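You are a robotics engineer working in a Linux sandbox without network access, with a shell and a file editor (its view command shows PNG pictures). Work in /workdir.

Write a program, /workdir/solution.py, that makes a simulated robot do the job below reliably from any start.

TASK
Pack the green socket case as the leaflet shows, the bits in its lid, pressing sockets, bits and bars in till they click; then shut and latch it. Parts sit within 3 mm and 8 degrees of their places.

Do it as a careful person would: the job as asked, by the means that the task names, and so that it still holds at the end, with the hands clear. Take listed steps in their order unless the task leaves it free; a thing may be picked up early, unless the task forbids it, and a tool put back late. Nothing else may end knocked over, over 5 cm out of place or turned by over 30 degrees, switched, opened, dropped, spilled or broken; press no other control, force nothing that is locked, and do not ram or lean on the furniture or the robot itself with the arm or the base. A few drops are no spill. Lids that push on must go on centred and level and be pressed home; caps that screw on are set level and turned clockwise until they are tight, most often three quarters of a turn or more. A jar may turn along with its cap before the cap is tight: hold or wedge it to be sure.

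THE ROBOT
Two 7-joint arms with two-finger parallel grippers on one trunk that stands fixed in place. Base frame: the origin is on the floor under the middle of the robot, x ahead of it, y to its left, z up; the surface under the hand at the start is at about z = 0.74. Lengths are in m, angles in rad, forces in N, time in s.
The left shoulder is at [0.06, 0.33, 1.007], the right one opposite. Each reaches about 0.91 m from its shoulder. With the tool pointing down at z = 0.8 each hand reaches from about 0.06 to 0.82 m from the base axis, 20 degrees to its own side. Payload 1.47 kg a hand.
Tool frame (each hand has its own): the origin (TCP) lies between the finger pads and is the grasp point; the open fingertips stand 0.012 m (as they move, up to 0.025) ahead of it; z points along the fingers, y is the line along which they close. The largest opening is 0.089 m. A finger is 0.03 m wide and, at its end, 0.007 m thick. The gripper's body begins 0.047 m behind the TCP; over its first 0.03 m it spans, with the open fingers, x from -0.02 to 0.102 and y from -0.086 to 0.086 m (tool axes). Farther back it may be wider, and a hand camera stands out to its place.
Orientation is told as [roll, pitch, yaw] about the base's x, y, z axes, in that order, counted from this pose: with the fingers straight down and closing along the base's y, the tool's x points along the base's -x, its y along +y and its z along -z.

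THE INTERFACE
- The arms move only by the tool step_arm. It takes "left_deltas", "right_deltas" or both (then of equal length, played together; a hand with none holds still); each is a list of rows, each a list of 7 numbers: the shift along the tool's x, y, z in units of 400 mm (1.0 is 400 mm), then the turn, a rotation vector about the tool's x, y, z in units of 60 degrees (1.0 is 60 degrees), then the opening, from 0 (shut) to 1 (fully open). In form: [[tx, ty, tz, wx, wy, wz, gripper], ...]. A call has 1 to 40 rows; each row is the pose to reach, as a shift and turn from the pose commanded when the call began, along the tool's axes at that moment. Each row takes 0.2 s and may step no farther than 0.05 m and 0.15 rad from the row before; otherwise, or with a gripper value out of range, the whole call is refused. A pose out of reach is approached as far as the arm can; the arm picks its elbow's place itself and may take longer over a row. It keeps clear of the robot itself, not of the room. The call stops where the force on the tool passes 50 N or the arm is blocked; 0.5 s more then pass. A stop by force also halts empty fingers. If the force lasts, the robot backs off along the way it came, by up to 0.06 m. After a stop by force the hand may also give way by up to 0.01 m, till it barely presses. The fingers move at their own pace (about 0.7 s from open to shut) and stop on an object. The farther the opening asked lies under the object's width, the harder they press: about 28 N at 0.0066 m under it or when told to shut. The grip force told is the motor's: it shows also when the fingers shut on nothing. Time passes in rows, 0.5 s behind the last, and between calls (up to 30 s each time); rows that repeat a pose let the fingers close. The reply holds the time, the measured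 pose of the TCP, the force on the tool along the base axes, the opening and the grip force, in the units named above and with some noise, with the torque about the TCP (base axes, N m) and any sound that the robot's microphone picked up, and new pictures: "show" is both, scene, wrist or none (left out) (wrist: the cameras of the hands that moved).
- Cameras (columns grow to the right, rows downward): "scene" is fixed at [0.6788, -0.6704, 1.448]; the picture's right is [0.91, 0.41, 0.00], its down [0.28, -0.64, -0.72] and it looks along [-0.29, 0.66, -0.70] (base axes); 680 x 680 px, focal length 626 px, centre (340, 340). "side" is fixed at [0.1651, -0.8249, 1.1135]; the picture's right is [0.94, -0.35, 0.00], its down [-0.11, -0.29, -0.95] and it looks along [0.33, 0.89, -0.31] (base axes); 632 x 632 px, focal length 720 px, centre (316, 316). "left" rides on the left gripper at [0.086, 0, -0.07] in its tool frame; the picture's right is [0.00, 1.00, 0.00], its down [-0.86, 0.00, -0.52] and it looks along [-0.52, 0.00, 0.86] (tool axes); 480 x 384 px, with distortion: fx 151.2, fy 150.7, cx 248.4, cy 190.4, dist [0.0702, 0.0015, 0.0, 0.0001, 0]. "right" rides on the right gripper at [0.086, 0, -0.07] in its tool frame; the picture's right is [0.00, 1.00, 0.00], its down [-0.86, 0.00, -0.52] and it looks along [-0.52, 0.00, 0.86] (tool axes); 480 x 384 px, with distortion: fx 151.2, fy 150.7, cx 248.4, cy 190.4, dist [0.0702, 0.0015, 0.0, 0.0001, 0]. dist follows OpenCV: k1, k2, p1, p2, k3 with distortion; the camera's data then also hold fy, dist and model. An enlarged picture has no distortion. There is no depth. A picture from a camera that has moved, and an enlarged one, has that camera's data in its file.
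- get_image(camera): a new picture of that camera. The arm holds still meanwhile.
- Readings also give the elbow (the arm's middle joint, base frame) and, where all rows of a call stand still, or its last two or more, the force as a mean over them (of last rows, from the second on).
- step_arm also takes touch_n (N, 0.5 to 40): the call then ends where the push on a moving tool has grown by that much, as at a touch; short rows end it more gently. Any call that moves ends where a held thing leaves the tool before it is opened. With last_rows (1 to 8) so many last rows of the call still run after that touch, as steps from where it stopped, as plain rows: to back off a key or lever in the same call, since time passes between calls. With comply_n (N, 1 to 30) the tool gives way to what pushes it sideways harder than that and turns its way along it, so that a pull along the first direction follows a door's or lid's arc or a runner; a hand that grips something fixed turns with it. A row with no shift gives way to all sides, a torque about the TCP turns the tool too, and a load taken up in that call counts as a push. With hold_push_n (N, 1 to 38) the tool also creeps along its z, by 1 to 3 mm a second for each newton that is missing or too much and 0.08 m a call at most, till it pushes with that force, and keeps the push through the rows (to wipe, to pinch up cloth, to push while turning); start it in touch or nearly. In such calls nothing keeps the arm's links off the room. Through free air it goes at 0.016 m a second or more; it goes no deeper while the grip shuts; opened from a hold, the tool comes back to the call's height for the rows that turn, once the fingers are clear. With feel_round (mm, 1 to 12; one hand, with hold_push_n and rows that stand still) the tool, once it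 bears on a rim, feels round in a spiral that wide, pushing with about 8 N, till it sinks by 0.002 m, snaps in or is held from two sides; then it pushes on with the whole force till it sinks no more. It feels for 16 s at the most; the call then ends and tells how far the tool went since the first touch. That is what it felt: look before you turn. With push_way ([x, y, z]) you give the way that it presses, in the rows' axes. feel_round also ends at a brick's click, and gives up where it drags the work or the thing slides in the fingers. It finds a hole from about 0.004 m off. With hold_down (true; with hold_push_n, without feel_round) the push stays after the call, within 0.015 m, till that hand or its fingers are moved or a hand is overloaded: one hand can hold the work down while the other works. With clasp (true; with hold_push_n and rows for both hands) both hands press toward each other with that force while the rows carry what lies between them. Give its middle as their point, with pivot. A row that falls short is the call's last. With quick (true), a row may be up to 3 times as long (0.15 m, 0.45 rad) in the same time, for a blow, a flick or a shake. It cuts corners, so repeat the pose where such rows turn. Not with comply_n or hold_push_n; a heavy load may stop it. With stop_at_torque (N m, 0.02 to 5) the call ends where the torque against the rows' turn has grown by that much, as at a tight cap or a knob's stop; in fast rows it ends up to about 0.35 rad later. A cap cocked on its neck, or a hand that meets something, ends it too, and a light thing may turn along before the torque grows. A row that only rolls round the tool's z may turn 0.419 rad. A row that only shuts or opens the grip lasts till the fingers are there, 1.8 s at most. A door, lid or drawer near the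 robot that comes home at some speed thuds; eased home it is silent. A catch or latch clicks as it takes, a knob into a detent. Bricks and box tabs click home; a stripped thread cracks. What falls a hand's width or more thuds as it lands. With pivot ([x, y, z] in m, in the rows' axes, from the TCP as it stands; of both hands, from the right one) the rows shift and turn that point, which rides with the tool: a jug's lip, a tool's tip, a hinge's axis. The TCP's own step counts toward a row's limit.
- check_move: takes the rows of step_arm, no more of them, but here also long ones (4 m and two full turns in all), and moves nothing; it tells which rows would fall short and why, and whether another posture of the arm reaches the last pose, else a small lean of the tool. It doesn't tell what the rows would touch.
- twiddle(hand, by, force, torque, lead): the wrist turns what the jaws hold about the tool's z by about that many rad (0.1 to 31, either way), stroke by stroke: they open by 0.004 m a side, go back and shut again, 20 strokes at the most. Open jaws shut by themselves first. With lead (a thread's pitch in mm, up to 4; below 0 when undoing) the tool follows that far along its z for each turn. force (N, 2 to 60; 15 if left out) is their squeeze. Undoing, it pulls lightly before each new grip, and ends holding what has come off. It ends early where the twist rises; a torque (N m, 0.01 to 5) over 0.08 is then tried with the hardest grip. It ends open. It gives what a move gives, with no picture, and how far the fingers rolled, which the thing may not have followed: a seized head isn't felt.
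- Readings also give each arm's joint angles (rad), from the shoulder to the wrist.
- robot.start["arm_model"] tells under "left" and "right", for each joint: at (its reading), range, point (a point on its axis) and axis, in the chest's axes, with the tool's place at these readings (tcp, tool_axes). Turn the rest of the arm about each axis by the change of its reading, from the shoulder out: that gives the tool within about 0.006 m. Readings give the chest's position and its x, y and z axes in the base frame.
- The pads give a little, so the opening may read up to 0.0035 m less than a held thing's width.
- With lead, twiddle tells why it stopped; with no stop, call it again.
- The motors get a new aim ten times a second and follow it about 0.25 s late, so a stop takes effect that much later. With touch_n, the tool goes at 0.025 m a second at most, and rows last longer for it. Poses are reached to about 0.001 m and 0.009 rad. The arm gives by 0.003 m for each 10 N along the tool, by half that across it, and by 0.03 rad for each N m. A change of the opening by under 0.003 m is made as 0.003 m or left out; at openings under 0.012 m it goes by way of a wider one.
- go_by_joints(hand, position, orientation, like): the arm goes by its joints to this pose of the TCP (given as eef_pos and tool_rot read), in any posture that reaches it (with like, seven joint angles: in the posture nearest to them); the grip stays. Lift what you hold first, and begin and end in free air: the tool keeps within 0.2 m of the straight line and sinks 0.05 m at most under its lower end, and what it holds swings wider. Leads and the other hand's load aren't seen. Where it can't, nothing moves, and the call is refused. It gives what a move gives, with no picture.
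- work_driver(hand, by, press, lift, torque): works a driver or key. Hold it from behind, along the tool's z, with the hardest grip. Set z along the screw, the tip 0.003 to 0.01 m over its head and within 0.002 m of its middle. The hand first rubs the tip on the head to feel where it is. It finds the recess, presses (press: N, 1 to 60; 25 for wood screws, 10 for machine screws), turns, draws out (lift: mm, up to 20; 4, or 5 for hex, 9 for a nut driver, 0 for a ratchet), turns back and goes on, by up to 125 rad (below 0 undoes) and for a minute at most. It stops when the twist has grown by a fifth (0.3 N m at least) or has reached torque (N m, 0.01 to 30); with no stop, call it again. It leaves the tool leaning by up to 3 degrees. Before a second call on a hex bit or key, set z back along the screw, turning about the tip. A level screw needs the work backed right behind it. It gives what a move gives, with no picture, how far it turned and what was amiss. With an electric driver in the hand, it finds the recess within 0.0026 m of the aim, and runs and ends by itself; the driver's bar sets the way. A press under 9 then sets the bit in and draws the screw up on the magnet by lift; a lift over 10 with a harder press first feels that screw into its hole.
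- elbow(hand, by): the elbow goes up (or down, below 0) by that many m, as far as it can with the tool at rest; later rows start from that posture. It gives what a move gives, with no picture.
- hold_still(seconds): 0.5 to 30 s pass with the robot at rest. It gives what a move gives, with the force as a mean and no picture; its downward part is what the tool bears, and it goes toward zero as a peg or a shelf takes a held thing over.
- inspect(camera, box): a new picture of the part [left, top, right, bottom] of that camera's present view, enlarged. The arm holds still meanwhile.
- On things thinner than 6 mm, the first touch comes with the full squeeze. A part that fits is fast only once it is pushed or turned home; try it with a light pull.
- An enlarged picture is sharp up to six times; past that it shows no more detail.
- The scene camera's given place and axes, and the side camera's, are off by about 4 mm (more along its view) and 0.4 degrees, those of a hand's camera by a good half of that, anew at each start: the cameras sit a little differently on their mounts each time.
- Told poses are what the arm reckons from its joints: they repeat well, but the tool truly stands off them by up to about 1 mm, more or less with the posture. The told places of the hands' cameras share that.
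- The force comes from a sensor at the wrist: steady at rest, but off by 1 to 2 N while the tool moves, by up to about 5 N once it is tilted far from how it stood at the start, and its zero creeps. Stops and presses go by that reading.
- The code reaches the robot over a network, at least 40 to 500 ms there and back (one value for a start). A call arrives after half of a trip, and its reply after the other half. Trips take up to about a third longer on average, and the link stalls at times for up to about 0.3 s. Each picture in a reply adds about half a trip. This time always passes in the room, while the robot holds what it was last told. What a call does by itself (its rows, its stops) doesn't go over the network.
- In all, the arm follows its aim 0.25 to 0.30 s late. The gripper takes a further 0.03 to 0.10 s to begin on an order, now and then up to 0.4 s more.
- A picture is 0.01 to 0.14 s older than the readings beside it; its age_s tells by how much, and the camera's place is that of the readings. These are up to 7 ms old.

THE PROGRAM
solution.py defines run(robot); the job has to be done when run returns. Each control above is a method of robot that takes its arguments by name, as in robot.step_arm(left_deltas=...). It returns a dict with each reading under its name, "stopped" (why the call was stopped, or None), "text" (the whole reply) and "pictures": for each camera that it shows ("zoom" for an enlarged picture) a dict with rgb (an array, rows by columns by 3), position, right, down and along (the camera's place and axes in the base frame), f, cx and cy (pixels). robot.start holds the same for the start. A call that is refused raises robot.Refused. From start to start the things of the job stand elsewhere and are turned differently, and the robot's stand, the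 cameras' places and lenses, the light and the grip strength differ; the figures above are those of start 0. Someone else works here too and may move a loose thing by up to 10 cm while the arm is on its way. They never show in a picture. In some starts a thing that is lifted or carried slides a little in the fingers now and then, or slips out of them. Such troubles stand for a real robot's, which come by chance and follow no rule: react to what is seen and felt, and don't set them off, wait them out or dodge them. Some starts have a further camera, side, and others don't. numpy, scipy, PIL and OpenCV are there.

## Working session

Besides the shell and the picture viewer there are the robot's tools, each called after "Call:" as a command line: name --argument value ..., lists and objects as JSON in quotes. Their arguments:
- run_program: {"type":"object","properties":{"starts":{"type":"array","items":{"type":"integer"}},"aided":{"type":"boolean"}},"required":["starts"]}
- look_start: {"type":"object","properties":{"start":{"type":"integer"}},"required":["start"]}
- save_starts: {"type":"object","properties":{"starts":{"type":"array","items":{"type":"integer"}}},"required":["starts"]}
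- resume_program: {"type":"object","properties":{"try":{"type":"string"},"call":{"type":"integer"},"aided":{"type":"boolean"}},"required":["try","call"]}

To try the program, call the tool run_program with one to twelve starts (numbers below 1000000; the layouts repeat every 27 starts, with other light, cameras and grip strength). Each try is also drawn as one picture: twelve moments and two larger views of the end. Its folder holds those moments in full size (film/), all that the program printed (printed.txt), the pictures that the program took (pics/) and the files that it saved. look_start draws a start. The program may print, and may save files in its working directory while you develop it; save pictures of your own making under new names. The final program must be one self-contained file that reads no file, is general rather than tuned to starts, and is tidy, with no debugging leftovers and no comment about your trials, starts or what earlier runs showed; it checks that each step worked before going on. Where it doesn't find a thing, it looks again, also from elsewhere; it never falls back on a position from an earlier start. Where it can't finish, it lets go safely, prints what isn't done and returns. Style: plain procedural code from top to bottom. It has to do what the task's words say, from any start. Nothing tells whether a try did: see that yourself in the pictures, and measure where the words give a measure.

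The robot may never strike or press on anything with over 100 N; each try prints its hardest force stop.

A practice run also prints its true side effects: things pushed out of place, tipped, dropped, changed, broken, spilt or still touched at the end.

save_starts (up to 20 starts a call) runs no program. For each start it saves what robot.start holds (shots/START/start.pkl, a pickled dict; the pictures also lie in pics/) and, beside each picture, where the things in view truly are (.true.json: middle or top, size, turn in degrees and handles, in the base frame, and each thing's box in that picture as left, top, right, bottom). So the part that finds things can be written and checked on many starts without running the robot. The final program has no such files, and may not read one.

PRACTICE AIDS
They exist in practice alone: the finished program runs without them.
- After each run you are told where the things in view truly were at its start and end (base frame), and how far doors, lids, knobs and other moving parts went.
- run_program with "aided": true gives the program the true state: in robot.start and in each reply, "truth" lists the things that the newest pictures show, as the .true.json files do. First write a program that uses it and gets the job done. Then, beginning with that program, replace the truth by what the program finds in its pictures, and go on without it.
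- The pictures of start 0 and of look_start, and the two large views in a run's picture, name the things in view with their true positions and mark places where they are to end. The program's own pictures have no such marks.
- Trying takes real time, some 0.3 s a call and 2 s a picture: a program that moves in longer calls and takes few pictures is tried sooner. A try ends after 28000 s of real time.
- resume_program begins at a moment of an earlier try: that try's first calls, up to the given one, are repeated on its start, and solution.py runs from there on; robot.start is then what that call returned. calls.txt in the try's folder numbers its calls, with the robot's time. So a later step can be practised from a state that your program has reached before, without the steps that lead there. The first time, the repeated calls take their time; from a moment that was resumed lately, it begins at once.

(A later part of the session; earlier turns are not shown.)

```bash
cd /workdir; cat src/55_looking.py src/60_planning.py
```

```text
# ---------------------------------------------------------------- looking

def calibrate(job, hand):
    """Find how the camera sits on its mount from where it sees the fingers."""
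    arm = job[hand]
    view = photograph(job, hand, apply(arm["pose"], box_corners((-16, -42, 0), (16, 42, 28))))
    fingers, score = fit([view], finger_model(view["width"]), [view["tool"]] * 8, (3, 3, 3, 0, 0, 0), view["tool"])
    if score > 0.55:
        arm["mount errors"].append(arm["mount_error"] - (inverse(view["tool"]) @ fingers)[:3, 3])
        arm["mount_error"] = np.mean(arm["mount errors"], axis=0)
    log("calibrate", hand, fmt(arm["mount_error"]), "%.2f" % score)  #dev


def place_case(job, pose):
    job["case"] = pose
    for part in job["parts"]:
        if part["seated"]:
            part["pose"] = pose @ part["seat"]


def survey(job):
    """Look over the whole table, from other places each time, and find the case and the loose parts."""
    aside = [(0, 0), (0.05, -0.05), (-0.06, 0.04)][job["surveys"] % 3]
    job["surveys"] += 1
    views = []
    for hand in HANDS:
        park(job, other(hand))
        for y in np.array([0.14, 0.42]) * side_of(hand):
            station = tool_pose((0, 0, TABLE + 0.28), side_of(hand) * 90 * DEG, (0, 10 * DEG))
            station[:2, 3] = (0.52 + aside[0], y + side_of(hand) * aside[1]) - (station @ job[hand]["mount"])[:2, 3]
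            fly(job, hand, station, 0.06)
            for tile in itertools.product((0.33, 0.55, 0.77), (y - 0.07, y + 0.07), [TABLE]):
                views.append(photograph(job, hand, tile + box_corners((-125, -85, 0), (125, 85, 0))))
            before = job[hand]["mount_error"]
            calibrate(job, hand)
            for view in views[-6:]:
                view["camera"][:3, 3] += view["tool"][:3, :3] @ (job[hand]["mount_error"] - before)
    dump(job, "survey", views=views)  #dev
    if "room" not in job:
        job["room"] = find_room(views)
    case = find_case(views)
    if case is None:
        raise Setback("the case is not in view")
    place_case(job, case)
    find_parts(job, views, [part for part in job["parts"] if not part["seated"]])
    job["stale"] = False
    log("survey", job["room"], fmt(case[:3, 3]), [part["name"] for part in job["parts"] if part["pose"] is None])  #dev


def track_case(job, hand, spot, radius):
    """Measure the case anew round a spot of it; search for it if it has been moved. Returns the view."""
    arm = job[hand]
    view = photograph(job, hand, ring(apply(job["case"], spot), radius))
    held = [part_solid(arm["part"], arm["pose"] @ arm["hold"], 3)] if arm["part"] else []
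    model = case_model()
    model[:, :3] -= spot
    for searched in (False, True):
        hidden = held + finger_solids(view) + [part_solid(part, part["pose"]) for part in job["parts"] if part["seated"]]
        guess = shift(z=TABLE - job["case"][2, 3]) @ job["case"] @ shift(*spot)
        pose, score = fit([view], model, [guess] * 3, (2, 2, 0.7, 0, 0, 0.7), hidden=hidden, rounds=10)
        log("case", fmt((pose - guess)[:3, 3]), "%.1f deg %.2f" % (rotation_vector(pose @ inverse(guess))[2] / DEG, score))  #dev
        dump(job, "case", view=view, name="case", pose=pose @ shift(*-np.asarray(spot)), score=score)  #dev
        if score > 0.55:
            place_case(job, pose @ shift(*-np.asarray(spot)))
            return view
        job["stale"] = True
        middle = apply(job["case"], (0.1, 0, 0))
        found = None if searched else find_case([photograph(job, hand, ring(point, 0.13)) for point in ring(middle, 0.11, 4)], held)
        if found is None:
            raise Setback("the case is not where it was")
        place_case(job, found)
        view = photograph(job, hand, ring(apply(found, spot), 0.09))


def sight_part(job, hand, part):
    """Measure a loose part anew from close by."""
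    view = photograph(job, hand, part_solid(part, part["pose"], 22))
    hidden = finger_solids(view) + case_solids(job["case"])
    pose, score = fit_lying([view], part, apply(part["pose"], (colour_offset(part), 0, 0)), hidden)
    log("sight", part["name"], fmt((pose - part["pose"])[:3, 3]), "%.1f deg %.2f" % (skew(pose, part["pose"]) / DEG, score))  #dev
    dump(job, "sight", view=view, name=part["name"], pose=pose, score=score)  #dev
    if score < 0.48:
        part["pose"] = None
        raise Setback(f"the {part['name']} is not where it was")
    part["pose"] = pose


def sight_held(job, hand, view=None):
    """Measure how the part sits between the fingers."""
    arm = job[hand]
    part = arm["part"]
    view = view or photograph(job, hand, part_solid(part, arm["pose"] @ arm["hold"], 10))
    hidden = finger_solids(view) if part["kind"] in ("bar", "ratchet") else ()
    guess = view["tool"] @ arm["hold"]
    pose, score = fit([view], part["model"], [guess] * 4, (1.5, 0.3, 0.3, 0.3, 1, 1), view["tool"], hidden)
    if gap(pose, guess)[0] > 1.5 * MM or score < 0.6:
        slid, better = fit([view], part["model"], [guess] * 24, (4, 0.3, 4, 0.3, 8, 1), view["tool"], hidden, 16)
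        if better > score + 0.02:
            pose, score = slid, better
    log("held", part["name"], fmt((inverse(view["tool"]) @ pose - arm["hold"])[:3, 3]), "%.1f deg %.2f" % (skew(pose, guess) / DEG, score))  #dev
    dump(job, "held", view=view, name=part["name"], pose=pose, score=score)  #dev
    if score < 0.4:
        raise Setback(f"the {part['name']} does not sit in the fingers as it should")
    arm["hold"] = inverse(view["tool"]) @ pose


# ---------------------------------------------------------------- choosing grips and stops on the way

def skew(a, b):
    """The angle between the axes of two poses of a part."""
    return np.arccos(np.clip(a[:3, 0] @ b[:3, 0], -1, 1))


def carried(tool, part_pose, goal):
    """The tool's pose after the least turn and the shift that bring the part from its pose to the goal."""
    axis = unit(np.cross(part_pose[:3, 0], goal[:3, 0]))
    return shift(*goal[:3, 3]) @ turn(*axis * skew(part_pose, goal)) @ shift(*-part_pose[:3, 3]) @ tool


def grip_styles(part, pose):
    """Ways to take the part: yaws, roll and lean, where on the part (along, up) and on the pad (x, behind the tip),
    the width between the pads, and a cost, which is 0 for the grip that can seat it. In mm and degrees."""
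    kind, width, length, both_ways = part["kind"], part["width"] / MM, part["length"] / MM, (0, 180)
    if is_upright(pose):
        all_round = range(0, 360, 15)
        return [(all_round, 0, lean, 0, 6, x, back, width, cost) for lean, x, back, cost in
                [(0, 0, 1, 0 if pose[2, 0] > 0 else 0.1), (25, -4, 3, 0.5), (-25, 4, 3, 0.5),
                 (55, 6.5, 3.5, 1), (-35, -8.5, 3.5, 1)]]
    if kind == "ratchet":
        return [(both_ways, 0, lean, along, -4, x, 6.5, 13, cost) for lean, along, x, cost in
                [(0, -10, 0, 0), (0, -30, 0, 1), (25, -14, -8, 1), (-25, -14, 8, 1)]]
    if kind == "bar":
        width, places = 12, (-6, -25, 15) if length > 100 else (5,)
    else:
        places = (1.5, -9, -20, -28) if kind == "bit" else (0, 6, -6, 12, -12, 20, -20)
    styles = [(both_ways, roll, 0, along, 0, 0, 3.5 if roll else 5, width,
               0 if kind != "socket" and along == places[0] and not roll else 0.1 + abs(along) / 30 + abs(roll) / 12)
              for along in places for roll in (0, 11, -11)]
    places = {"socket": (0, 6, -6), "bit": (-10, -17), "bar": places}[kind]
    styles += [(both_ways, roll, lean, along, 0, x, 3.5 - (kind == "bar") - bool(roll), width, 0.3 + abs(roll) / 8)
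               for along in places for roll in (0, 11, -11)
               for lean, x in [(20, -7), (-20, 7), (35, -7), (-35, 6.5), (55, -8.5)]]
    if length < 80:
        styles += [((90, 270), 0, lean, 0, 0, x, back, length, 1.5) for lean, x, back in
                   [(0, 0, 5), (0, 10, 5), (0, -10, 5), (25, -10, 4), (-25, 10, 4), (45, -10, 4)]]
    return styles


def usable_grips(job, part, pose, least_room):
    """The grips on the part at that pose for which there is room and reach, the easiest first."""
    axis = UP if is_upright(pose) else pose[:3, 0]
    level = shift(*pose[:3, 3]) @ (np.eye(4) if axis is UP else turn(z=heading(axis)) @ turn(y=-np.arcsin(axis[2])))
    grips = []
    for yaws, roll, lean, along, up, x, back, width, cost in grip_styles(part, pose):
        pad = shift(-x * MM, 0, back * MM - tip_reach(width * MM))
        grips += [{"tool": level @ tool_pose((along * MM, 0, up * MM), yaw * DEG, (roll * DEG, 0)) @ turn(y=lean * DEG) @ pad,
                   "width": width * MM, "seats": cost == 0, "tips": abs(lean) > 30 and not roll, "cost": cost}
                  for yaw in yaws]
    tools, widths = np.array([grip["tool"] for grip in grips]), np.array([grip["width"] for grip in grips])
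    blocks, margins, room = obstacles(job, part), (6 * MM, 2.5 * MM), np.zeros((2, len(grips)))
    for width, (i, margin) in itertools.product(set(widths), enumerate(margins)):
        room[i, widths == width] = np.minimum(clearance(blocks, tools[widths == width], gripper_balls(width + 2 * margin)), margin)
    failures = [sum(gap(tool, failed)[0] < 0.006 and gap(tool, failed)[1] < 0.3 for failed in part["failed grips"])
                for tool in tools]
    usable = []
    for hand in HANDS:
        costs = strain(room.max(0), reach(job, hand, tools), least_room) + 1.5 * np.square(failures)
        usable += [{**grip, "hand": hand, "opening": grip["width"] + 2 * margins[best], "cost": grip["cost"] + cost}
                   for grip, best, cost in zip(grips, room.argmax(0), costs) if cost < 12]
    return sorted(usable, key=lambda grip: grip["cost"])


def seating_tools(job, part, tool, pose):
    """The tool poses with which a part, taken at that pose, may go into its seat."""
    seat, yaw = job["case"] @ part["seat"], heading(job["case"][:, 0])
    if part["kind"] == "socket":
        turns = [turn(z=yaw + way * 90 * DEG - yaw_and_lean(tool)[0]) for way in (1, -1)]
    else:
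        turns = [turn(z=heading(seat[:, 0]) - heading(pose[:, 0]))]
    return [carried(change @ tool, change @ pose, seat) for change in turns]


def free_spots(job, part, pose):
    """Places on the cloth where the part can be put down, the handiest first."""
    low, high = job["room"]["cloth"]
    points = GRID[::8, ::8].reshape(-1, 3) + 0.01 * UP
    points = points[np.all((points > low + (0.05, 0.03, -1)) & (points < high - (0.03, 0.03, -1)), axis=1)]
    room = distance_to(obstacles(job, part), points)
    way = norm(points - pose[:3, 3]) + 1.5 * norm(points - (job["case"] @ part["seat"])[:3, 3])
    chosen = []
    for i in np.argsort(way - 6 * np.minimum(room, 0.07)):
        if room[i] > 0.03 and all(norm(points[i] - point) > 0.055 for point in chosen):
            chosen.append(points[i])
    return chosen[:16]


def ways_to_put_down(job, part, pose, grips, least_room):
    """Grips together with a pose of the tool that puts the part down elsewhere, the easiest first."""
    blocks, places, ways = obstacles(job, part), free_spots(job, part, pose), []
    for hand, tip in itertools.product(HANDS, (0, 90, -90) if part["kind"] == "socket" else (0,)):
        fitting = 0
        for grip in grips:
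            if grip["hand"] != hand or (tip and not grip["tips"]) or fitting == 2 or not places:
                continue
            tipping = turn(*grip["tool"][:3, 1] * tip * DEG)
            tool, tipped = tipping @ grip["tool"], tipping @ pose
            rest = turn(z=heading(tipped[:, 0])) @ part["rest"]
            if is_upright(tipped):
                rest = shift(z=part["length"] / 2) @ turn(y=-np.sign(tipped[2, 0]) * 90 * DEG)
            tool, balls = carried(tool, tipped, rest), gripper_balls(grip["opening"])
            if clearance([], shift(z=TABLE)[None] @ tool, balls)[0] < 0.003 or (tip and tipped[2, 0] < pose[2, 0] + 0.5):
                continue
            fitting += 1
            moves = np.array([shift(*place[:2], TABLE) @ turn(z=yaw * DEG) for place in places for yaw in range(0, 360, 30)])
            room = np.minimum(clearance(blocks, moves @ tool, balls),
                              clearance(blocks, shift(z=0.008) @ moves @ rest, part_balls(part, np.eye(4))) - 0.008)
            costs = strain(room, reach(job, hand, moves @ tool), max(least_room, 0.002))
            costs += 0.06 * (np.arange(len(moves)) // 12) + 0.15 * norm(rotation_vector(moves))
            ways += [{**grip, "goal": move @ tool, "rest": move @ rest, "cost": grip["cost"] + cost}
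                     for move, cost in zip(moves, costs) if cost < 12]
    return sorted(ways, key=lambda way: way["cost"])


def best_way(job, part, pose, stops, least_room):
    """The first move of the easiest way to seat the part with that many stops on the table, or None."""
    turns_needed = round(1 - pose[2, 0]) if part["kind"] == "socket" else 0
    grips = usable_grips(job, part, pose, least_room) if stops >= turns_needed else []
    if stops == 0:
        ways = []
        for hand in HANDS:
            direct = [{**grip, "goal": goal, "rest": None} for grip in grips if grip["seats"] and grip["hand"] == hand
                      for goal in seating_tools(job, part, grip["tool"], pose)]
            if direct:
                costs = strain(np.ones(1), reach(job, hand, np.array([way["goal"] for way in direct])), 0)
                ways += [{**way, "cost": way["cost"] + cost + 0.15 * gap(way["tool"], way["goal"])[1]}
                         for way, cost in zip(direct, costs) if cost < 12]
        return min(ways, key=lambda way: way["cost"], default=None)
    best, tried = None, []
    for way in ways_to_put_down(job, part, pose, grips, least_room):
        if len(tried) > 40 or (best and way["cost"] + 3 * stops + 0.6 > best["cost"]):
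            break
        rest = way["rest"]
        if part["kind"] == "socket" and round(1 - rest[2, 0]) >= stops:
            continue
        if all(gap(rest, before)[0] > 0.01 or skew(rest, before) > 1.2 for before in tried):
            tried.append(rest)
            onward = best_way(job, part, rest, stops - 1, least_room)
            if onward and (not best or way["cost"] + onward["cost"] + 3 < best["cost"]):
                best = {**way, "cost": way["cost"] + onward["cost"] + 3}
            tried += [rest] * (0 if stops == 1 else 8 if not onward else 20)
    return best


def next_move(job, part):
    """The grip, the hand and the goal of the part's next move."""
    for least_room in (0.7 * MM, -2.5 * MM):
        best = None
        for stops in range(4):
            if best and best["cost"] < 3 * stops + 0.8:
                break
            way = best_way(job, part, part["pose"], stops, least_room)
            if way and (not best or way["cost"] < best["cost"]):
                best = way
        if best:
            return best
    raise Setback(f"there is no way to take the {part['name']}")
```

```bash
cd /workdir; cat src/70_handling.py src/75_seating.py src/90_main.py dev/devlog.py dev/vis.py
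```

```text
# ---------------------------------------------------------------- taking parts up and putting them down

def rise(job, hand, opening=None):
    glide(job, hand, raised(job[hand]["aim"]), opening, 0.015)


def ease_off(job, hand):
    """Take the push off without moving the tool."""
    arm = job[hand]
    play(job, hand, line(arm["aim"], moved_to(arm["aim"], arm["pose"][:3, 3]), 0.02))


def release(job, hand, margin):
    arm = job[hand]
    play(job, hand, [arm["aim"]], arm["width"] + 2 * margin)
    arm["part"] = None


def slide_clear(job, hand):
    """Draw the held part out from under the latch flap, if it lies there."""
    arm = job[hand]
    ways = np.array([shift(*way) @ arm["aim"] for far in (0, 0.008, 0.016, 0.024, 0.032) for way in ring(0, far, 8)])
    free = clearance(case_blocks(job["case"])[1:], shift(z=0.004) @ ways, part_balls(arm["part"], arm["hold"])) > -0.003
    free &= clearance(obstacles(job, arm["part"]), ways, gripper_balls(arm["width"])) > 0
    if free.argmax() > 0:
        feel(job, hand, shift(z=0.001) @ ways[free.argmax()], 6)


def take(job, part, way):
    """Grip the part and lift it. Returns False if it lies otherwise than the way supposed."""
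    hand = way["hand"]
    arm, supposed = job[hand], part["pose"]
    park(job, other(hand))
    part["failed grips"].append(way["tool"])
    travel(job, hand, way["tool"], way["opening"])
    sight_part(job, hand, part)
    if gap(supposed, part["pose"])[0] > 0.005 or skew(supposed, part["pose"]) > 10 * DEG:
        part["failed grips"].pop()
        return False
    tool = carried(way["tool"], supposed, part["pose"])
    settle(job, hand, shift(z=0.016 if is_upright(supposed) and not way["tips"] else 0.03) @ tool)
    if feel(job, hand, tool, 5) and arm["pose"][2, 3] > tool[2, 3] + 0.002:
        job["stale"] = True
        raise Setback(f"the fingers met something over the {part['name']}")
    play(job, hand, [arm["aim"]], 0)
    if abs(arm["width"] - way["width"]) > 0.005:
        play(job, hand, [arm["aim"]], way["opening"])
        raise Setback(f"the fingers did not close on the {part['name']}")
    arm["part"], arm["hold"] = part, inverse(moved_to(tool, arm["pose"][:3, 3])) @ part["pose"]
    arm["hold"][1, 3] = 0
    part["pose"] = None
    slide_clear(job, hand)
    part["failed grips"].pop()
    rise(job, hand)
    return True


def put_down(job, hand, way):
    """Set the held part on the table."""
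    arm = job[hand]
    part = arm["part"]
    travel(job, hand, way["goal"])
    sight_held(job, hand)
    tool = carried(way["goal"], way["goal"] @ arm["hold"], way["rest"])
    glide(job, hand, shift(z=0.03) @ tool, pace=0.015)
    feel(job, hand, shift(z=-0.003) @ tool, 3)
    log("put down at", fmt(arm["pose"][2, 3] - tool[2, 3]))  #dev
    if arm["pose"][2, 3] > tool[2, 3] + 0.006:
        job["stale"] = True
        raise Setback("something lies where the part was to be put down")
    release(job, hand, (way["opening"] - way["width"]) / 2)
    part["pose"] = way["rest"]
    rise(job, hand)


def free_hand(job, hand):
    """After a setback: lift the hand, and put down what it still holds."""
    arm = job[hand]
    play(job, hand, line(arm["aim"], raised(arm["aim"]), 0.015))
    part, tried = arm["part"], []
    if part and arm["width"] > 0.006:
        grip = {"hand": hand, "tool": arm["aim"], "width": arm["width"], "opening": arm["width"] + 0.01,
                "tips": False, "cost": 0}
        for way in ways_to_put_down(job, part, arm["aim"] @ arm["hold"], [grip], 0):
            spot = way["rest"][:3, 3]
            if len(tried) < 4 and all(norm((spot - before)[:2]) > 0.04 for before in [grip["tool"][:3, 3], *tried]):
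                tried.append(spot)
                try:
                    return put_down(job, hand, way)
                except Setback:
                    play(job, hand, line(arm["aim"], raised(arm["aim"]), 0.015))
        feel(job, hand, shift(z=-0.09) @ arm["aim"], 3)
        release(job, hand, 0.005)
        play(job, hand, line(arm["aim"], raised(arm["aim"]), 0.015))
    arm["part"] = None


# ---------------------------------------------------------------- seating parts in the case

def heard_click(job):
    return "heard: snap" in job["heard"] or "heard: click" in job["heard"]


def push_step(arm, direction, distance):
    """The aim that pushes a little harder along the direction and lets sideways force off."""
    sideways = arm["force"] - direction * (arm["force"] @ direction)
    way = give(arm, direction) if -arm["force"] @ direction > 3 else direction
    return shift(*(distance * way + 0.15 * MM * sideways)) @ arm["aim"]


def press_down(job, hand, most, lowest):
    """Press from a touch till there is a click, the force is reached or the tool has sunk to that height."""
    arm = job[hand]
    clicked = heard_click(job)
    for _ in range(16):
        if clicked or arm["force"][2] > most or arm["pose"][2, 3] < lowest:
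            break
        stopped = play(job, hand, [push_step(arm, -UP, 0.004 if arm["force"][2] < 12 else 0.0025)])
        clicked = heard_click(job)
        if stopped:
            break
    ease_off(job, hand)
    return clicked


def seat_spot(part):
    return part["seat"][:3, 3] * (1, 1, 0)


def sight_seated(job, hand, part):
    """Measure a part that has been laid into its seat; tells how far off it is and how askew."""
    view = track_case(job, hand, seat_spot(part), part["length"] / 2 + 0.05)
    seat = job["case"] @ part["seat"]
    hidden = finger_solids(view) + [part_solid(near, near["pose"]) for near in job["parts"] if near["seated"]
                                    and near is not part and gap(near["pose"], view["camera"])[0] < gap(seat, view["camera"])[0]]
    pose, score = fit([view], part["model"], [seat] * 12, (2, 2, 1, 3, 3, 2), hidden=hidden)
    log("seated", part["name"], fmt((inverse(job["case"]) @ pose - part["seat"])[:3, 3]), "%.1f deg %.2f" % (skew(pose, seat) / DEG, score))  #dev
    dump(job, "seated", view=view, name=part["name"], pose=pose, score=score)  #dev
    return pose, score


def press_home(job, hand, part, yaw):
    """Press the part down with the shut fingertips till it clicks."""
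    arm = job[hand]
    end = part["length"] / 2
    for along in {"socket": [0], "bit": [-0.016], "bar": [0, 0.025 - end, end - 0.02]}[part["kind"]]:
        top = apply(job["case"] @ part["seat"], (along, 0, 0)) + UP * (end if part["kind"] == "socket" else part["width"] / 2)
        tool = tool_pose(top + UP * tip_reach(0), yaw)
        glide(job, hand, raised(arm["aim"], tool[2, 3] + 0.014), pace=0.015)
        glide(job, hand, shift(z=0.014) @ tool, pace=0.015)
        play(job, hand, [arm["aim"]], 0)
        touched = feel(job, hand, shift(z=-0.006) @ tool, 4)
        log("press from", fmt(arm["pose"][2, 3] - tool[2, 3]))  #dev
        if heard_click(job) or (touched and press_down(job, hand, 38, tool[2, 3] - 0.006)):
            return True
    return False


def seat(job, hand, goal):
    """Lay the held part into its seat and press it home."""
    arm = job[hand]
    part = arm["part"]
    in_case = inverse(job["case"]) @ goal
    for _ in range(3):
        travel(job, hand, job["case"] @ in_case)
        track_case(job, hand, seat_spot(part), 0.1)
        if gap(raised(job["case"] @ in_case), arm["pose"])[0] < 0.015:
            break
    for height in (0.016, 0.012 if part["kind"] == "socket" else 0.014):
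        if height < 0.016:
            track_case(job, hand, seat_spot(part), 0.06 if part["kind"] in ("socket", "bit") else 0.1)
        sight_held(job, hand)
        goal = job["case"] @ in_case
        aim = job["case"] @ shift(0.5 * MM * (part["kind"] == "bit")) @ part["seat"]
        tool = carried(goal, goal @ arm["hold"], aim)
        arm["aim"] = arm["pose"]
        settle(job, hand, shift(z=height) @ tool)
    feel(job, hand, shift(z=-0.002) @ tool, 3)
    log("contact", part["name"], fmt(job["case"][:3, :3].T @ (arm["pose"] - tool)[:3, 3]))  #dev
    clicked = heard_click(job)
    if part["kind"] == "socket":
        clicked = press_down(job, hand, 30, tool[2, 3] - 0.002)
    release(job, hand, 0.002 if part["kind"] in ("socket", "ratchet") else 0.003)
    if not clicked and part["kind"] != "ratchet":
        clicked = press_home(job, hand, part, yaw_and_lean(tool)[0])
    rise(job, hand)
    part["seated"], part["pose"] = True, job["case"] @ part["seat"]
    sight_seated(job, hand, part)
    log("=====", part["name"], "clicked", clicked)  #dev


# ---------------------------------------------------------------- the job

def begin(robot):
    start = robot.start
    chest = shift(*start["chest position"])
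    chest[:3, :3] = np.transpose(start["chest axes"])
    job = {"robot": robot, "parts": leaflet_parts(), "surveys": 0, "stale": True, "heard": ""}
    for hand in HANDS:
        job[hand] = {"chest": chest, "part": None, "parked": False, "mount_error": np.zeros(3), "mount errors": [],
                     "model": {key: np.array(value, float) for key, value in start["arm_model"][hand].items()}}
    note_readings(job, start)
    for hand in HANDS:
        arm, lens = job[hand], start["pictures"][hand]
        arm.update(aim=arm["pose"], opening=min(arm["width"], FULL_OPENING), lens=lens,
                   mount=inverse(arm["pose"]) @ camera_pose(lens))
    return job


def pack(job, part):
    """Bring one part into its seat, looking again after each setback."""
    for _ in range(7):
        try:
            if job["stale"] or part["pose"] is None:
                survey(job)
            if part["pose"] is None:
                raise Setback(f"the {part['name']} is not in view")
            way = next_move(job, part)
            log("--- move", part["name"], way["hand"], fmt(yaw_and_lean(way["tool"])[1], 1 / DEG, 0), "cost %.1f" % way["cost"], "seat" if way["rest"] is None else fmt(way["rest"][:3, 3]))  #dev
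            if take(job, part, way):
                if way["rest"] is None:
                    return seat(job, way["hand"], way["goal"])
                put_down(job, way["hand"], way)
        except Setback as setback:
            print(f"{part['name']}: {setback}")
            log("!!!!!", setback)  #dev
            for hand in HANDS:
                free_hand(job, hand)


def run(robot):
    robot = Counting(robot)  #dev
    job = begin(robot)
    for part in job["parts"]:
        pack(job, part)
    for hand in HANDS:
        park(job, hand)


T0 = time.time()
STD = ("time_s", "left_", "right_", "chest", "right joints allow", "left joints allow", "truth")


def log(*a):
    with open("log.txt", "a") as f:
        print("[%4.0f]" % (time.time() - T0), *a, file=f)


def fmt(v, k=1000, n=1):
    return "(" + " ".join("%.*f" % (n, x * k) for x in np.ravel(v)) + ")"


def log_move(job, hand, reply, n, options):
    arm = job[hand]
    yaw, lean = yaw_and_lean(arm["pose"])
    extra = [l for l in reply["text"].split("\n") if not l.startswith(STD)]
    log("   #%d t%.0f %s n%d" % (getattr(job["robot"], "calls", 0), reply["time_s"], hand[0], n), fmt(arm["pose"][:3, 3]), fmt([yaw, *lean], 1 / DEG, 0), "err", fmt(arm["pose"][:3, 3] - arm["aim"][:3, 3]),
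        "F", fmt(arm["force"], 1), "w %.1f/%.1f g%.0f" % (arm["width"] * 1000, arm["opening"] * 1000, reply[hand + "_grasp_force"]), "q", fmt(arm["joints"], 1, 2), "M", fmt(reply[hand + "_wrist_torque"], 1, 2), options or "", " | ".join(extra).replace("the force on the tool changed by as much as was asked; the commanded pose now lies on the row's line, as far along as the tool got", "TOUCH"))


class Counting:
    def __init__(self, robot):
        self.robot, self.calls, self.start, self.Refused, self.truth = robot, 0, robot.start, robot.Refused, {}
        for t in robot.start.get("truth") or []:
            self.truth[t["name"]] = t

    def __getattr__(self, name):
        def call(**k):
            self.calls += 1
            r = getattr(self.robot, name)(**k)
            for t in r.get("truth") or []:
                self.truth[t["name"]] = t
            self.last = r
            return r
        return call


def dump(job, tag, **data):
    import pickle
    def slim(v):
            return {k: (cv2.imencode(".png", x)[1].tobytes() if k == "rgb" else slim(x)) for k, x in v.items() if k not in ("robot", "layers", "colour", "heights")}
        if isinstance(v, (list, tuple)):
            return type(v)(slim(x) for x in v)
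        return v
    pickle.dump(slim(data), open("d%04d_%s.pkl" % (job["robot"].calls, tag), "wb"))
import sys,subprocess; sys.path.insert(0,'/workdir/dev')
from util import *
subprocess.run([sys.executable,'/workdir/build.py','out=/workdir/tmp/sol.py'],stdout=subprocess.DEVNULL,check=True)
from sol import *
import sol
np.set_printoptions(precision=2,suppress=True,linewidth=200)
NUM=dict(ten=0,eleven=1,twelve=2,thirteen=3,fourteen=4,fifteen=5,seventeen=6,nineteen=7)
def survey_data(s,run='014'):
    d=loads(f'/workdir/runs/{run}_start{s}/*survey.pkl')[0]
    for k in ('views','fingers','close'):
        for v in d[k]: v['layers']={}
    st=start(s); job={'left':{},'right':{}}; note_readings(job,st); d['cal']={}
    for h in HANDS:
        M0=inverse(job[h]['pose'])@camera_pose(st['pictures'][h]); V=[v for k in ('views','fingers','close') for v in d[k] if v['hand']==h]
        for v in V: v['tool']=v['camera']@inverse(M0)
        E=[-(inverse(v['tool'])@fit([v],finger_model(v['width']),[v['tool']]*4,(2.5,2.5,2.5,0,0,0),v['tool'])[0])[:3,3] for v in d['fingers'] if v['hand']==h and v['width']>.05]
        e=np.mean(E,0); d['cal'][h]=(M0,e)
        for v in V: v['camera']=shift(*v['tool'][:3,:3]@e)@v['camera']
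    return d
def true_pose(t):
    n=t['name']
    if 'case' in n: return shift(*t['centre'][:2],.74)@turn(z=(t['yaw']+90)*DEG)@shift(.0015,-.0005)
    if 'bit' in n: return shift(*t['centre'])@turn(z=(t['yaw']-90)*DEG)
    if 'milli' in n and t['tilt']<45: return shift(*t['centre'])@turn(y=-np.pi/2)
    return shift(*t['centre'])@turn(z=t['yaw']*DEG)
def true_model(n):
    if 'case' in n: return case_model()
    if 'bit' in n: return bit_model(n.split()[0])
    if 'ratchet' in n: return ratchet_model()
    if 'bar' in n: return bar_model(150 if 'long' in n else 75)
    a,c,w=SOCKETS[NUM[n.split()[0]]]; return socket_model(a,c,w/2)
def overlay(v,items,size=480,pad=15,lines=False,text='',hidden=(),crop=True):
    """items: (model, pose)"""
    P=[];M=[]
    for m,T in items:
        p,sh,b=aspect(v,clear_pixels(v,hidden),m,T[None]); P.append(project(v,apply(T,p[0]))[0][sh[0]]); M.append(m[sh[0]])
    P=np.vstack(P+[np.zeros((0,2))]); M=np.vstack(M+[np.zeros((0,12))])
    if len(P) and crop: c=(P.min(0)+P.max(0))/2; h=max(np.ptp(P[:,0])/2,np.ptp(P[:,1])/2*1.25)+pad
    else: c=np.array([240,192]); h=240
    k=size/2/h; A=np.array([[k,0,size/2-k*c[0]],[0,k,size*.4-k*c[1]]])
    im=(255*(v['rgb']/255.)**.75).astype(np.uint8)
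    if lines: im[layer(v,'lines')]=(255,0,255)
    o=cv2.warpAffine(im,A,(size,int(size*.8)),flags=cv2.INTER_LINEAR)
    for p,m in zip(P@A[:,:2].T+A[:,2],M):
        if m[10]==0: cv2.circle(o,tuple(np.int32(p*16)),20,(0,255,0),-1,cv2.LINE_AA,4)
    cv2.putText(o,text,(3,14),0,.45,(0,0,0),3); cv2.putText(o,text,(3,14),0,.45,(255,255,0),1); return o

def old_view(f,cal):
    v=asview(load(f)); M0,e=cal[v['hand']]; v['tool']=v['camera']@inverse(M0); v['camera']=shift(*v['tool'][:3,:3]@e)@v['camera']; v['layers']={}; v['file']=f.split('/')[-1][:-4]; return v
```

```bash
cd /workdir; grep -v '^\[.*\]    #' runs/016_start5/log.txt | cut -c1-130 | head -220
```

```text
[   8] calibrate left (0.5 1.5 1.0) 0.83
[  14] calibrate left (0.5 1.5 1.0) 0.81
[  22] calibrate right (-1.4 2.5 -0.4) 0.85
[  29] calibrate right (-1.4 2.5 -0.4) 0.87
[  40] case score 0.90
[  44] red ratchet@2 0.81 ratchet@2 0.77 red bit@0 0.76 10 mm socket@1 0.70 10 mm socket@1 0.68 red bit@0 0.67 10 mm socket@0 0.60
[  46] orange orange bit@0 0.81 11 mm socket@1 0.64 11 mm socket@0 0.62 orange bit@1 0.47 orange bit@1 0.28
[  48] yellow yellow bit@1 0.74 12 mm socket@0 0.72 12 mm socket@0 0.71 yellow bit@0 0.59 12 mm socket@1 0.53 yellow bit@0 0.47
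[  50] green 13 mm socket@1 0.68 green bit@0 0.65 13 mm socket@1 0.51 13 mm socket@0 0.51 green bit@1 0.48 13 mm socket@0 0.48 gre
[  52] blue blue bit@1 0.70 14 mm socket@0 0.66 14 mm socket@1 0.51 blue bit@0 0.41
[  53] purple purple bit@0 0.76 purple bit@0 0.76 15 mm socket@1 0.68 15 mm socket@0 0.51 15 mm socket@0 0.46 purple bit@1 0.39
[  53] pink 17 mm socket@0 0.68 17 mm socket@0 0.66
[  59] white white bit@4 0.73 19 mm socket@5 0.71 short bar@3 0.70 19 mm socket@5 0.69 short bar@3 0.66 white bit@4 0.65 long bar@
[  59] survey {'cloth': (array([ 0.274, -0.378,  0.74 ]), array([0.628, 0.38 , 0.74 ])), 'wall': np.float64(0.7480000000000004), '
[  60] --- move 10 mm socket right (-0 -35) cost 3.4 (328.0 252.0 755.0)
[  71] sight 10 mm socket (1.2 1.2 0.0) 2.5 deg 0.75
[  80] held 10 mm socket (0.2 -0.2 -0.1) 0.8 deg 0.70
[  84] put down at (-1.0)
[  86] --- move 10 mm socket left (0 0) cost 0.0 seat
[  91] sight 10 mm socket (1.6 0.8 0.0) 0.0 deg 0.70
[  98] case (2.5 2.5 -0.5) -0.0 deg 0.82
[  98] held 10 mm socket (0.9 0.1 0.0) 0.6 deg 0.73
[ 103] case (-0.0 -1.0 0.3) 0.1 deg 0.77
[ 103] held 10 mm socket (0.1 -0.0 0.0) 0.4 deg 0.74
[ 107] contact 10 mm socket (-1.1 -0.7 7.8)
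[ 122] press from (2.1)
[ 128] case (-1.4 1.2 -0.1) 0.3 deg 0.77
[ 128] seated 10 mm socket (-0.1 -0.9 1.7) 3.5 deg 0.75
[ 128] ===== 10 mm socket clicked True
[ 129] --- move 11 mm socket right (-0 55) cost 3.4 (328.0 252.0 755.0)
[ 137] sight 11 mm socket (-0.8 -2.0 0.0) 2.2 deg 0.74
[ 147] held 11 mm socket (-1.5 0.2 0.3) 0.4 deg 0.65
[ 150] put down at (-0.0)
[ 152] --- move 11 mm socket left (0 0) cost 0.0 seat
[ 158] sight 11 mm socket (0.6 2.2 0.0) 0.0 deg 0.69
[ 167] case (0.2 -0.5 0.1) 0.0 deg 0.82
[ 168] held 11 mm socket (0.5 0.1 0.2) 0.1 deg 0.74
[ 173] case (-0.7 0.5 -0.4) 0.0 deg 0.79
[ 174] held 11 mm socket (-0.1 -0.2 0.2) 0.3 deg 0.74
[ 179] contact 11 mm socket (0.2 0.2 6.6)
[ 194] press from (4.9)
[ 204] case (-1.3 0.6 -0.0) 0.1 deg 0.80
[ 204] seated 11 mm socket (-0.7 -0.6 -0.2) 3.0 deg 0.71
[ 204] ===== 11 mm socket clicked True
[ 206] --- move 12 mm socket left (0 0) cost 6.5 (584.0 252.0 749.2)
[ 211] sight 12 mm socket (-0.8 -3.0 0.0) 0.6 deg 0.75
[ 220] held 12 mm socket (-0.1 0.2 -0.0) 0.9 deg 0.71
[ 224] put down at (-0.1)
[ 226] --- move 12 mm socket left (-0 -35) cost 3.4 (584.0 252.0 755.0)
[ 232] sight 12 mm socket (-0.6 1.4 0.0) 1.5 deg 0.73
[ 241] held 12 mm socket (-0.3 -0.1 0.1) 1.0 deg 0.71
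[ 244] put down at (-1.6)
[ 246] --- move 12 mm socket left (0 0) cost 0.0 seat
[ 249] sight 12 mm socket (0.6 -0.1 0.0) 0.0 deg 0.79
[ 256] case (0.0 -0.2 -0.3) -0.0 deg 0.85
[ 257] held 12 mm socket (0.1 -0.1 0.4) 0.2 deg 0.76
[ 259] case (0.3 0.1 -0.3) -0.1 deg 0.81
[ 260] held 12 mm socket (-0.1 0.1 0.0) 0.3 deg 0.78
[ 262] contact 12 mm socket (-0.4 0.2 8.1)
[ 278] press from (5.3)
[ 291] case (-0.4 0.3 -0.2) 0.2 deg 0.81
[ 291] seated 12 mm socket (-0.2 -0.3 0.3) 0.9 deg 0.77
[ 291] ===== 12 mm socket clicked True
[ 291] --- move 13 mm socket left (0 55) cost 3.4 (552.0 204.0 755.0)
[ 296] sight 13 mm socket (-0.9 -1.7 0.0) 0.2 deg 0.73
[ 306] held 13 mm socket (-0.2 -0.1 0.1) 0.3 deg 0.66
[ 310] put down at (0.6)
[ 311] --- move 13 mm socket left (0 0) cost 0.0 seat
[ 315] sight 13 mm socket (-0.2 1.3 0.0) 0.0 deg 0.68
[ 321] case (-0.5 -0.7 0.1) 0.0 deg 0.85
[ 322] held 13 mm socket (0.6 -0.1 -0.0) 0.2 deg 0.75
[ 325] case (0.3 0.5 -0.6) -0.0 deg 0.80
[ 326] held 13 mm socket (0.1 0.0 -0.0) 0.2 deg 0.73
[ 329] contact 13 mm socket (-0.0 -0.1 8.9)
[ 348] press from (5.5)
[ 360] case (-0.3 0.4 -0.0) 0.1 deg 0.82
[ 360] seated 13 mm socket (-0.2 -0.7 0.5) 1.5 deg 0.73
[ 360] ===== 13 mm socket clicked True
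[ 362] --- move 14 mm socket left (0 -25) cost 7.8 (584.0 204.0 750.2)
[ 366] sight 14 mm socket (1.2 -2.8 0.0) 1.0 deg 0.71
[ 374] held 14 mm socket (0.6 -0.3 0.1) 0.3 deg 0.78
[ 380] put down at (-0.4)
[ 382] --- move 14 mm socket left (0 55) cost 3.3 (584.0 204.0 755.0)
[ 387] sight 14 mm socket (-0.5 -0.8 0.0) 0.4 deg 0.71
[ 397] held 14 mm socket (-3.3 -0.1 4.9) 7.0 deg 0.64
[ 400] put down at (0.1)
[ 402] --- move 14 mm socket left (0 0) cost 0.0 seat
[ 405] sight 14 mm socket (0.0 4.9 0.0) 0.0 deg 0.72
[ 412] case (0.8 -0.3 -0.6) -0.0 deg 0.86
[ 413] held 14 mm socket (0.3 0.1 -0.0) 0.1 deg 0.65
[ 415] case (-1.1 0.1 -0.1) 0.0 deg 0.83
[ 416] held 14 mm socket (-0.3 -0.1 0.5) 0.2 deg 0.67
[ 420] contact 14 mm socket (-0.2 0.1 6.3)
[ 433] case (-0.7 1.0 -0.4) -0.1 deg 0.84
[ 434] seated 14 mm socket (-0.2 -0.1 0.5) 2.0 deg 0.74
[ 434] ===== 14 mm socket clicked True
[ 434] --- move 15 mm socket left (-0 -35) cost 3.3 (552.0 204.0 755.0)
[ 438] sight 15 mm socket (-0.4 -3.7 0.0) 0.5 deg 0.65
[ 447] held 15 mm socket (0.6 -0.0 -0.2) 0.3 deg 0.67
[ 450] put down at (0.1)
[ 452] --- move 15 mm socket left (0 0) cost 0.0 seat
[ 456] sight 15 mm socket (-0.0 0.1 0.0) 0.0 deg 0.75
[ 463] case (-0.0 -0.1 -0.1) -0.0 deg 0.87
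[ 463] held 15 mm socket (0.4 -0.1 0.4) 0.8 deg 0.74
[ 469] case (-0.2 0.1 -0.3) 0.1 deg 0.82
[ 470] held 15 mm socket (-0.1 -0.0 -0.1) 0.7 deg 0.74
[ 473] contact 15 mm socket (0.0 -0.8 7.6)
[ 493] press from (5.0)
[ 505] case (0.4 -0.0 0.1) -0.1 deg 0.84
[ 505] seated 15 mm socket (-0.1 0.1 -0.1) 1.1 deg 0.74
[ 505] ===== 15 mm socket clicked True
[ 506] --- move 17 mm socket left (-0 -35) cost 3.5 (552.0 204.0 755.0)
[ 510] sight 17 mm socket (-1.3 -2.6 0.0) 0.5 deg 0.74
[ 518] held 17 mm socket (0.4 0.1 -0.0) 0.6 deg 0.68
[ 522] put down at (-0.6)
[ 524] --- move 17 mm socket left (0 0) cost 0.0 seat
[ 528] sight 17 mm socket (0.0 0.5 0.0) 0.0 deg 0.76
[ 536] case (-0.4 0.2 -0.6) -0.0 deg 0.85
[ 537] held 17 mm socket (0.2 -0.0 0.1) 0.1 deg 0.76
[ 542] case (0.1 -0.1 -0.3) -0.0 deg 0.81
[ 543] held 17 mm socket (-0.1 -0.1 0.1) 0.2 deg 0.72
[ 550] contact 17 mm socket (-0.2 -0.5 7.9)
[ 565] case (-0.2 0.7 -0.4) -0.0 deg 0.82
[ 565] seated 17 mm socket (-0.3 1.2 0.8) 4.6 deg 0.74
[ 565] ===== 17 mm socket clicked True
[ 567] --- move 19 mm socket right (0 55) cost 7.5 (376.0 268.0 753.0)
[ 573] sight 19 mm socket (1.7 -3.2 0.0) 180.0 deg 0.56
[ 574] --- move 19 mm socket left (0 0) cost 0.0 seat
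[ 579] sight 19 mm socket (-0.4 0.3 0.0) 0.0 deg 0.79
[ 583] !!!!! the fingers did not close on the 19 mm socket
[ 585] --- move 19 mm socket left (0 0) cost 0.0 seat
[ 588] sight 19 mm socket (-0.0 -0.0 -2.0) 90.0 deg 0.06
[ 588] !!!!! the 19 mm socket is not where it was
[ 596] calibrate left (0.5 1.5 1.0) 0.83
[ 601] calibrate left (0.5 1.5 1.0) 0.77
[ 609] calibrate right (-1.2 2.5 -0.7) 0.85
[ 614] calibrate right (-1.2 2.5 -0.8) 0.83
[ 618] case score 0.77
[ 618] red ratchet@1 0.78 ratchet@1 0.73 red bit@0 0.72 red bit@0 0.67 red bit@1 0.51 red bit@1 0.43 ratchet@0 0.35 ratchet@0 0.30
[ 619] orange orange bit@0 0.79
[ 619] yellow yellow bit@0 0.73
[ 619] green green bit@0 0.65 green bit@0 0.31
[ 620] blue blue bit@0 0.68
[ 620] purple purple bit@0 0.76 purple bit@0 0.71
[ 626] white 19 mm socket@6 0.69 short bar@4 0.68 white bit@7 0.67 white bit@7 0.67 white bit@0 0.67 19 mm socket@6 0.65 short bar
[ 626] survey {'cloth': (array([ 0.274, -0.378,  0.74 ]), array([0.628, 0.38 , 0.74 ])), 'wall': np.float64(0.7480000000000004), '
[ 626] --- move 19 mm socket left (0 0) cost 0.0 seat
[ 635] sight 19 mm socket (-0.9 -0.7 0.0) 0.0 deg 0.77
[ 643] case (2.1 1.6 0.2) -0.2 deg 0.78
[ 644] held 19 mm socket (0.2 -0.1 0.2) 0.4 deg 0.80
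[ 646] case (-0.1 0.6 -0.0) 0.1 deg 0.70
[ 647] held 19 mm socket (0.0 -0.1 -0.1) 0.1 deg 0.78
[ 654] contact 19 mm socket (-0.6 1.0 7.9)
[ 674] press from (2.9)
[ 683] case (-0.5 -0.2 -0.0) 0.0 deg 0.74
[ 683] seated 19 mm socket (-0.3 0.2 0.2) 1.0 deg 0.81
[ 683] ===== 19 mm socket clicked True
[ 684] --- move long bar left (-0 1) cost 5.6 seat
[ 688] sight long bar (3.2 -1.5 0.0) 0.2 deg 0.40
[ 688] !!!!! the long bar is not where it was
[ 694] calibrate left (0.4 1.5 1.1) 0.85
[ 698] calibrate left (0.4 1.5 1.2) 0.79
[ 706] calibrate right (-1.1 2.5 -0.8) 0.79
[ 712] calibrate right (-1.1 2.5 -0.8) 0.85
[ 716] case score 0.72
[ 716] red ratchet@1 0.81 ratchet@1 0.78 red bit@0 0.73 red bit@1 0.39 red bit@1 0.37 ratchet@0 0.30 ratchet@0 0.28
[ 717] orange orange bit@0 0.78
[ 717] yellow yellow bit@0 0.72
[ 717] green green bit@0 0.66
[ 718] blue blue bit@0 0.67
[ 718] purple purple bit@0 0.76 purple bit@0 0.76
[ 722] white white bit@6 0.67 short bar@4 0.63 long bar@2 0.61 white bit@4 0.59 long bar@1 0.56 short bar@2 0.56 short bar@4 0.56 
[ 722] survey {'cloth': (array([ 0.274, -0.378,  0.74 ]), array([0.628, 0.38 , 0.74 ])), 'wall': np.float64(0.7480000000000004), '
[ 722] --- move long bar left (0 1) cost 0.2 seat
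[ 731] sight long bar (-1.7 -1.4 0.0) 0.2 deg 0.61
[ 740] case (2.6 0.6 -0.4) -0.3 deg 0.78
[ 741] held long bar (-0.2 -0.1 0.0) 0.2 deg 0.70
[ 745] case (0.0 0.0 -0.5) 0.1 deg 0.59
[ 746] held long bar (0.6 0.0 -0.0) 0.2 deg 0.68
[ 751] contact long bar (0.3 -0.4 0.7)
[ 755] press from (-1.8)
[ 757] case (-0.5 -1.0 -0.3) 0.3 deg 0.80
[ 757] seated long bar (0.8 0.8 -0.5) 1.2 deg 0.62
[ 757] ===== long bar clicked True
[ 757] --- move short bar right (-0 3) cost 0.1 seat
[ 763] sight short bar (3.1 -0.1 0.0) 1.8 deg 0.66
[ 772] case (-1.2 1.0 -0.3) -0.0 deg 0.82
[ 773] held short bar (-0.1 -0.1 0.2) 0.8 deg 0.80
[ 775] case (0.2 0.1 -0.1) 0.0 deg 0.62
[ 775] held short bar (-0.3 -0.1 0.2) 0.6 deg 0.81
[ 780] contact short bar (0.3 -0.3 8.5)
[ 786] press from (-2.3)
[ 794] case (0.0 -0.2 0.0) -0.1 deg 0.65
[ 794] seated short bar (0.3 -0.3 -0.7) 2.6 deg 0.72
[ 794] ===== short bar clicked True
[ 794] --- move ratchet right (0 0) cost 0.0 seat
[ 798] sight ratchet (0.4 0.2 0.0) 0.5 deg 0.77
[ 808] case (0.1 0.6 -0.1) 0.2 deg 0.34
[ 811] case score 0.57
[ 813] case (0.0 0.0 0.0) 0.0 deg 0.12
[ 813] !!!!! the case is not where it was
[ 817] held ratchet (-0.4 0.3 0.0) 0.5 deg 0.76
[ 821] put down at (-0.0)
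[ 831] calibrate left (0.4 1.5 1.2) 0.85
[ 835] calibrate left (0.4 1.5 1.2) 0.80
[ 844] calibrate right (-1.2 2.5 -0.7) 0.85
[ 850] calibrate right (-1.2 2.5 -0.7) 0.86
[ 854] case score 0.65
[ 854] red ratchet@1 0.76 red bit@0 0.74 ratchet@1 0.72 red bit@0 0.65 red bit@1 0.45 ratchet@0 0.35 ratchet@0 0.30
[ 855] orange orange bit@0 0.80
[ 855] yellow yellow bit@0 0.72
[ 856] green green bit@0 0.64 green bit@0 0.54
[ 856] blue blue bit@0 0.70
[ 856] purple purple bit@0 0.77 purple bit@0 0.75
[ 858] white white bit@3 0.73 white bit@3 0.68 white bit@0 0.44 white bit@2 0.41 white bit@1 0.40 white bit@6 0.39 white bit@1 0.3
[ 858] survey {'cloth': (array([ 0.274, -0.378,  0.74 ]), array([0.628, 0.38 , 0.74 ])), 'wall': np.float64(0.7480000000000004), '
[ 858] --- move ratchet left (0 0) cost 0.2 seat
[ 867] sight ratchet (-1.7 -1.4 0.0) 0.1 deg 0.71
[ 876] case (1.3 0.5 0.1) 0.0 deg 0.19
[ 879] case score 0.56
```

```bash
cd /workdir; for s in 5 0 3; do echo == $s; grep -E 'contact|press from|seated|=====|!!!!!' runs/016_start$s/log.txt | sed 's/^\[ *[0-9]*\] //' | tr '\n' ' ' | sed 's/clicked \(True\|False\)/\1\n/g' | sed 's/ mm socket//g; s/===== [a-z0-9]* \(bit \|bar \)\?//' | cut -c1-330 | if [ $s = 5 ]; then tail -n 8; else cat; fi; done
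```

```text
== 5
 !!!!! the case is not where it was !!!!! the case is not where it was !!!!! the case is not where it was !!!!! the case is not where it was !!!!! the case is not where it was !!!!! the case is not where it was !!!!! the case is not where it was contact red bit (-0.2 -0.3 0.3) press from (0.3) seated red bit (-0.2 -0.3 0.8) 2.7 
 contact orange bit (0.1 0.1 0.3) press from (0.2) seated orange bit (-1.0 0.1 1.5) 0.9 deg 0.73 True
 contact yellow bit (0.0 -0.5 -0.0) press from (-0.2) seated yellow bit (-0.3 -0.4 0.8) 2.0 deg 0.66 True
 contact green bit (-0.2 -0.3 0.4) press from (-0.1) seated green bit (-1.0 0.3 1.6) 3.3 deg 0.70 True
 contact blue bit (-0.1 0.3 0.5) press from (-0.0) seated blue bit (-1.1 0.1 1.8) 2.1 deg 0.70 True
 contact purple bit (0.0 -0.7 -0.3) press from (-0.1) seated purple bit (-0.2 0.2 0.7) 0.7 deg 0.63 True
 contact white bit (0.6 -0.0 0.3) press from (0.2) seated white bit (-0.1 0.9 0.6) 4.3 deg 0.68 True
 
== 0
contact 10 (0.3 -0.4 7.6) press from (4.5) seated 10 (0.1 -0.4 0.5) 1.5 deg 0.76 True
 !!!!! the fingers did not close on the 11 !!!!! the 11 is not where it was contact 11 (-0.5 0.2 6.4) seated 11 (-0.0 -0.7 0.5) 4.0 deg 0.70 True
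 !!!!! the left hand was stopped: stopped in row 4 (left hand): the held thing left the tool; the commanded pose is now the measured one !!!!! the 12 is not in view !!!!! the 12 is not in view contact 12 (-0.2 -0.6 8.5) seated 12 (-0.4 -0.2 1.1) 5.9 deg 0.73 True
 contact 13 (-0.2 -0.9 7.0) seated 13 (-0.0 -0.4 0.1) 0.7 deg 0.70 True
 contact 14 (0.1 0.2 7.2) seated 14 (-0.5 0.1 0.2) 3.6 deg 0.73 True
 !!!!! the left hand was stopped: stopped in row 4 (left hand): the held thing left the tool; the commanded pose is now the measured one contact 15 (-0.1 -0.7 6.6) seated 15 (-0.3 -0.3 0.2) 1.1 deg 0.69 True
 !!!!! the right hand was stopped on its way: the arm fell short contact 17 (-0.0 0.5 8.0) seated 17 (-0.4 0.7 0.2) 3.2 deg 0.74 True
 contact 19 (-0.1 0.2 7.4) seated 19 (-0.0 -0.0 0.3) 0.9 deg 0.77 True
 contact long bar (0.0 -1.0 0.6) press from (-1.8) seated long bar (0.2 -0.1 -0.0) 1.1 deg 0.58 True
 contact short bar (-0.8 0.4 8.6) press from (-2.2) seated short bar (0.9 -0.1 0.1) 2.1 deg 0.60 True
 !!!!! the case is not where it was !!!!! the case is not where it was !!!!! the case is not where it was !!!!! the case is not where it was !!!!! the case is not where it was !!!!! the case is not where it was !!!!! the case is not where it was contact red bit (0.1 0.2 -0.1) press from (-0.1) seated red bit (1.9 0.2 1.6) 0.5 de
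 contact orange bit (0.2 -0.5 -0.4) press from (0.6) seated orange bit (1.9 -0.4 1.9) 3.4 deg 0.60 False
 contact yellow bit (-0.7 0.4 0.6) seated yellow bit (0.6 -0.3 1.2) 5.7 deg 0.60 True
 contact green bit (0.2 -0.5 -1.1) press from (-0.4) seated green bit (-0.3 -0.4 0.4) 1.8 deg 0.62 True
 contact blue bit (0.0 -0.1 -0.0) press from (0.6) seated blue bit (0.4 -0.4 1.8) 3.5 deg 0.60 True
 contact purple bit (0.3 0.5 0.1) press from (0.6) seated purple bit (0.6 0.1 2.5) 0.9 deg 0.64 True
 contact white bit (0.3 0.1 -0.3) press from (-0.1) seated white bit (-2.1 1.0 1.3) 4.9 deg 0.63 True
 
== 3
contact 10 (-0.0 -0.3 7.1) press from (4.3) seated 10 (-0.0 -0.4 -0.4) 1.1 deg 0.72 True
 contact 11 (0.0 0.3 7.7) seated 11 (-0.7 -0.1 0.2) 1.5 deg 0.65 True
 contact 12 (0.4 0.1 6.8) seated 12 (-0.1 0.8 0.1) 1.4 deg 0.72 True
 contact 13 (-0.0 0.0 7.2) seated 13 (-0.4 -0.4 0.6) 2.2 deg 0.66 True
 contact 14 (0.3 -0.2 6.5) seated 14 (-0.1 -0.3 0.4) 0.6 deg 0.73 True
 contact 15 (0.2 0.4 7.7) press from (5.0) seated 15 (-0.2 -1.1 1.2) 1.8 deg 0.69 True
 contact 17 (0.1 0.1 6.7) seated 17 (-0.1 -0.2 0.9) 1.0 deg 0.74 True
 contact 19 (0.2 -0.1 7.3) press from (3.7) seated 19 (-0.5 0.9 1.0) 1.2 deg 0.77 True
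 contact long bar (-0.0 0.1 0.1) press from (-2.4) seated long bar (-0.0 0.1 -0.5) 2.2 deg 0.59 True
 contact short bar (0.0 0.3 7.4) press from (-2.6) seated short bar (0.8 -0.2 -0.9) 2.4 deg 0.62 True
 !!!!! the case is not where it was !!!!! the case is not where it was !!!!! the case is not where it was !!!!! the case is not where it was !!!!! the case is not where it was !!!!! the case is not where it was !!!!! the case is not where it was !!!!! the case is not where it was contact red bit (-0.0 0.6 0.2) press from (0.9) s
 contact orange bit (0.1 0.1 0.0) press from (0.6) seated orange bit (-0.4 -0.6 0.7) 5.0 deg 0.50 True
 contact yellow bit (0.5 -0.3 0.2) press from (1.1) seated yellow bit (1.9 -0.5 1.1) 3.5 deg 0.52 False
 contact green bit (-0.4 -0.5 0.1) press from (0.3) seated green bit (1.2 -0.8 1.8) 2.0 deg 0.52 False
 contact blue bit (0.4 0.1 -0.2) press from (0.8) seated blue bit (2.4 0.3 1.9) 1.7 deg 0.53 False
 contact purple bit (0.9 0.1 -0.2) press from (-0.1) seated purple bit (-0.4 0.2 2.2) 0.6 deg 0.68 False
 contact white bit (0.4 0.4 2.3) press from (0.6) seated white bit (0.4 1.1 0.0) 4.7 deg 0.69 True
 
```

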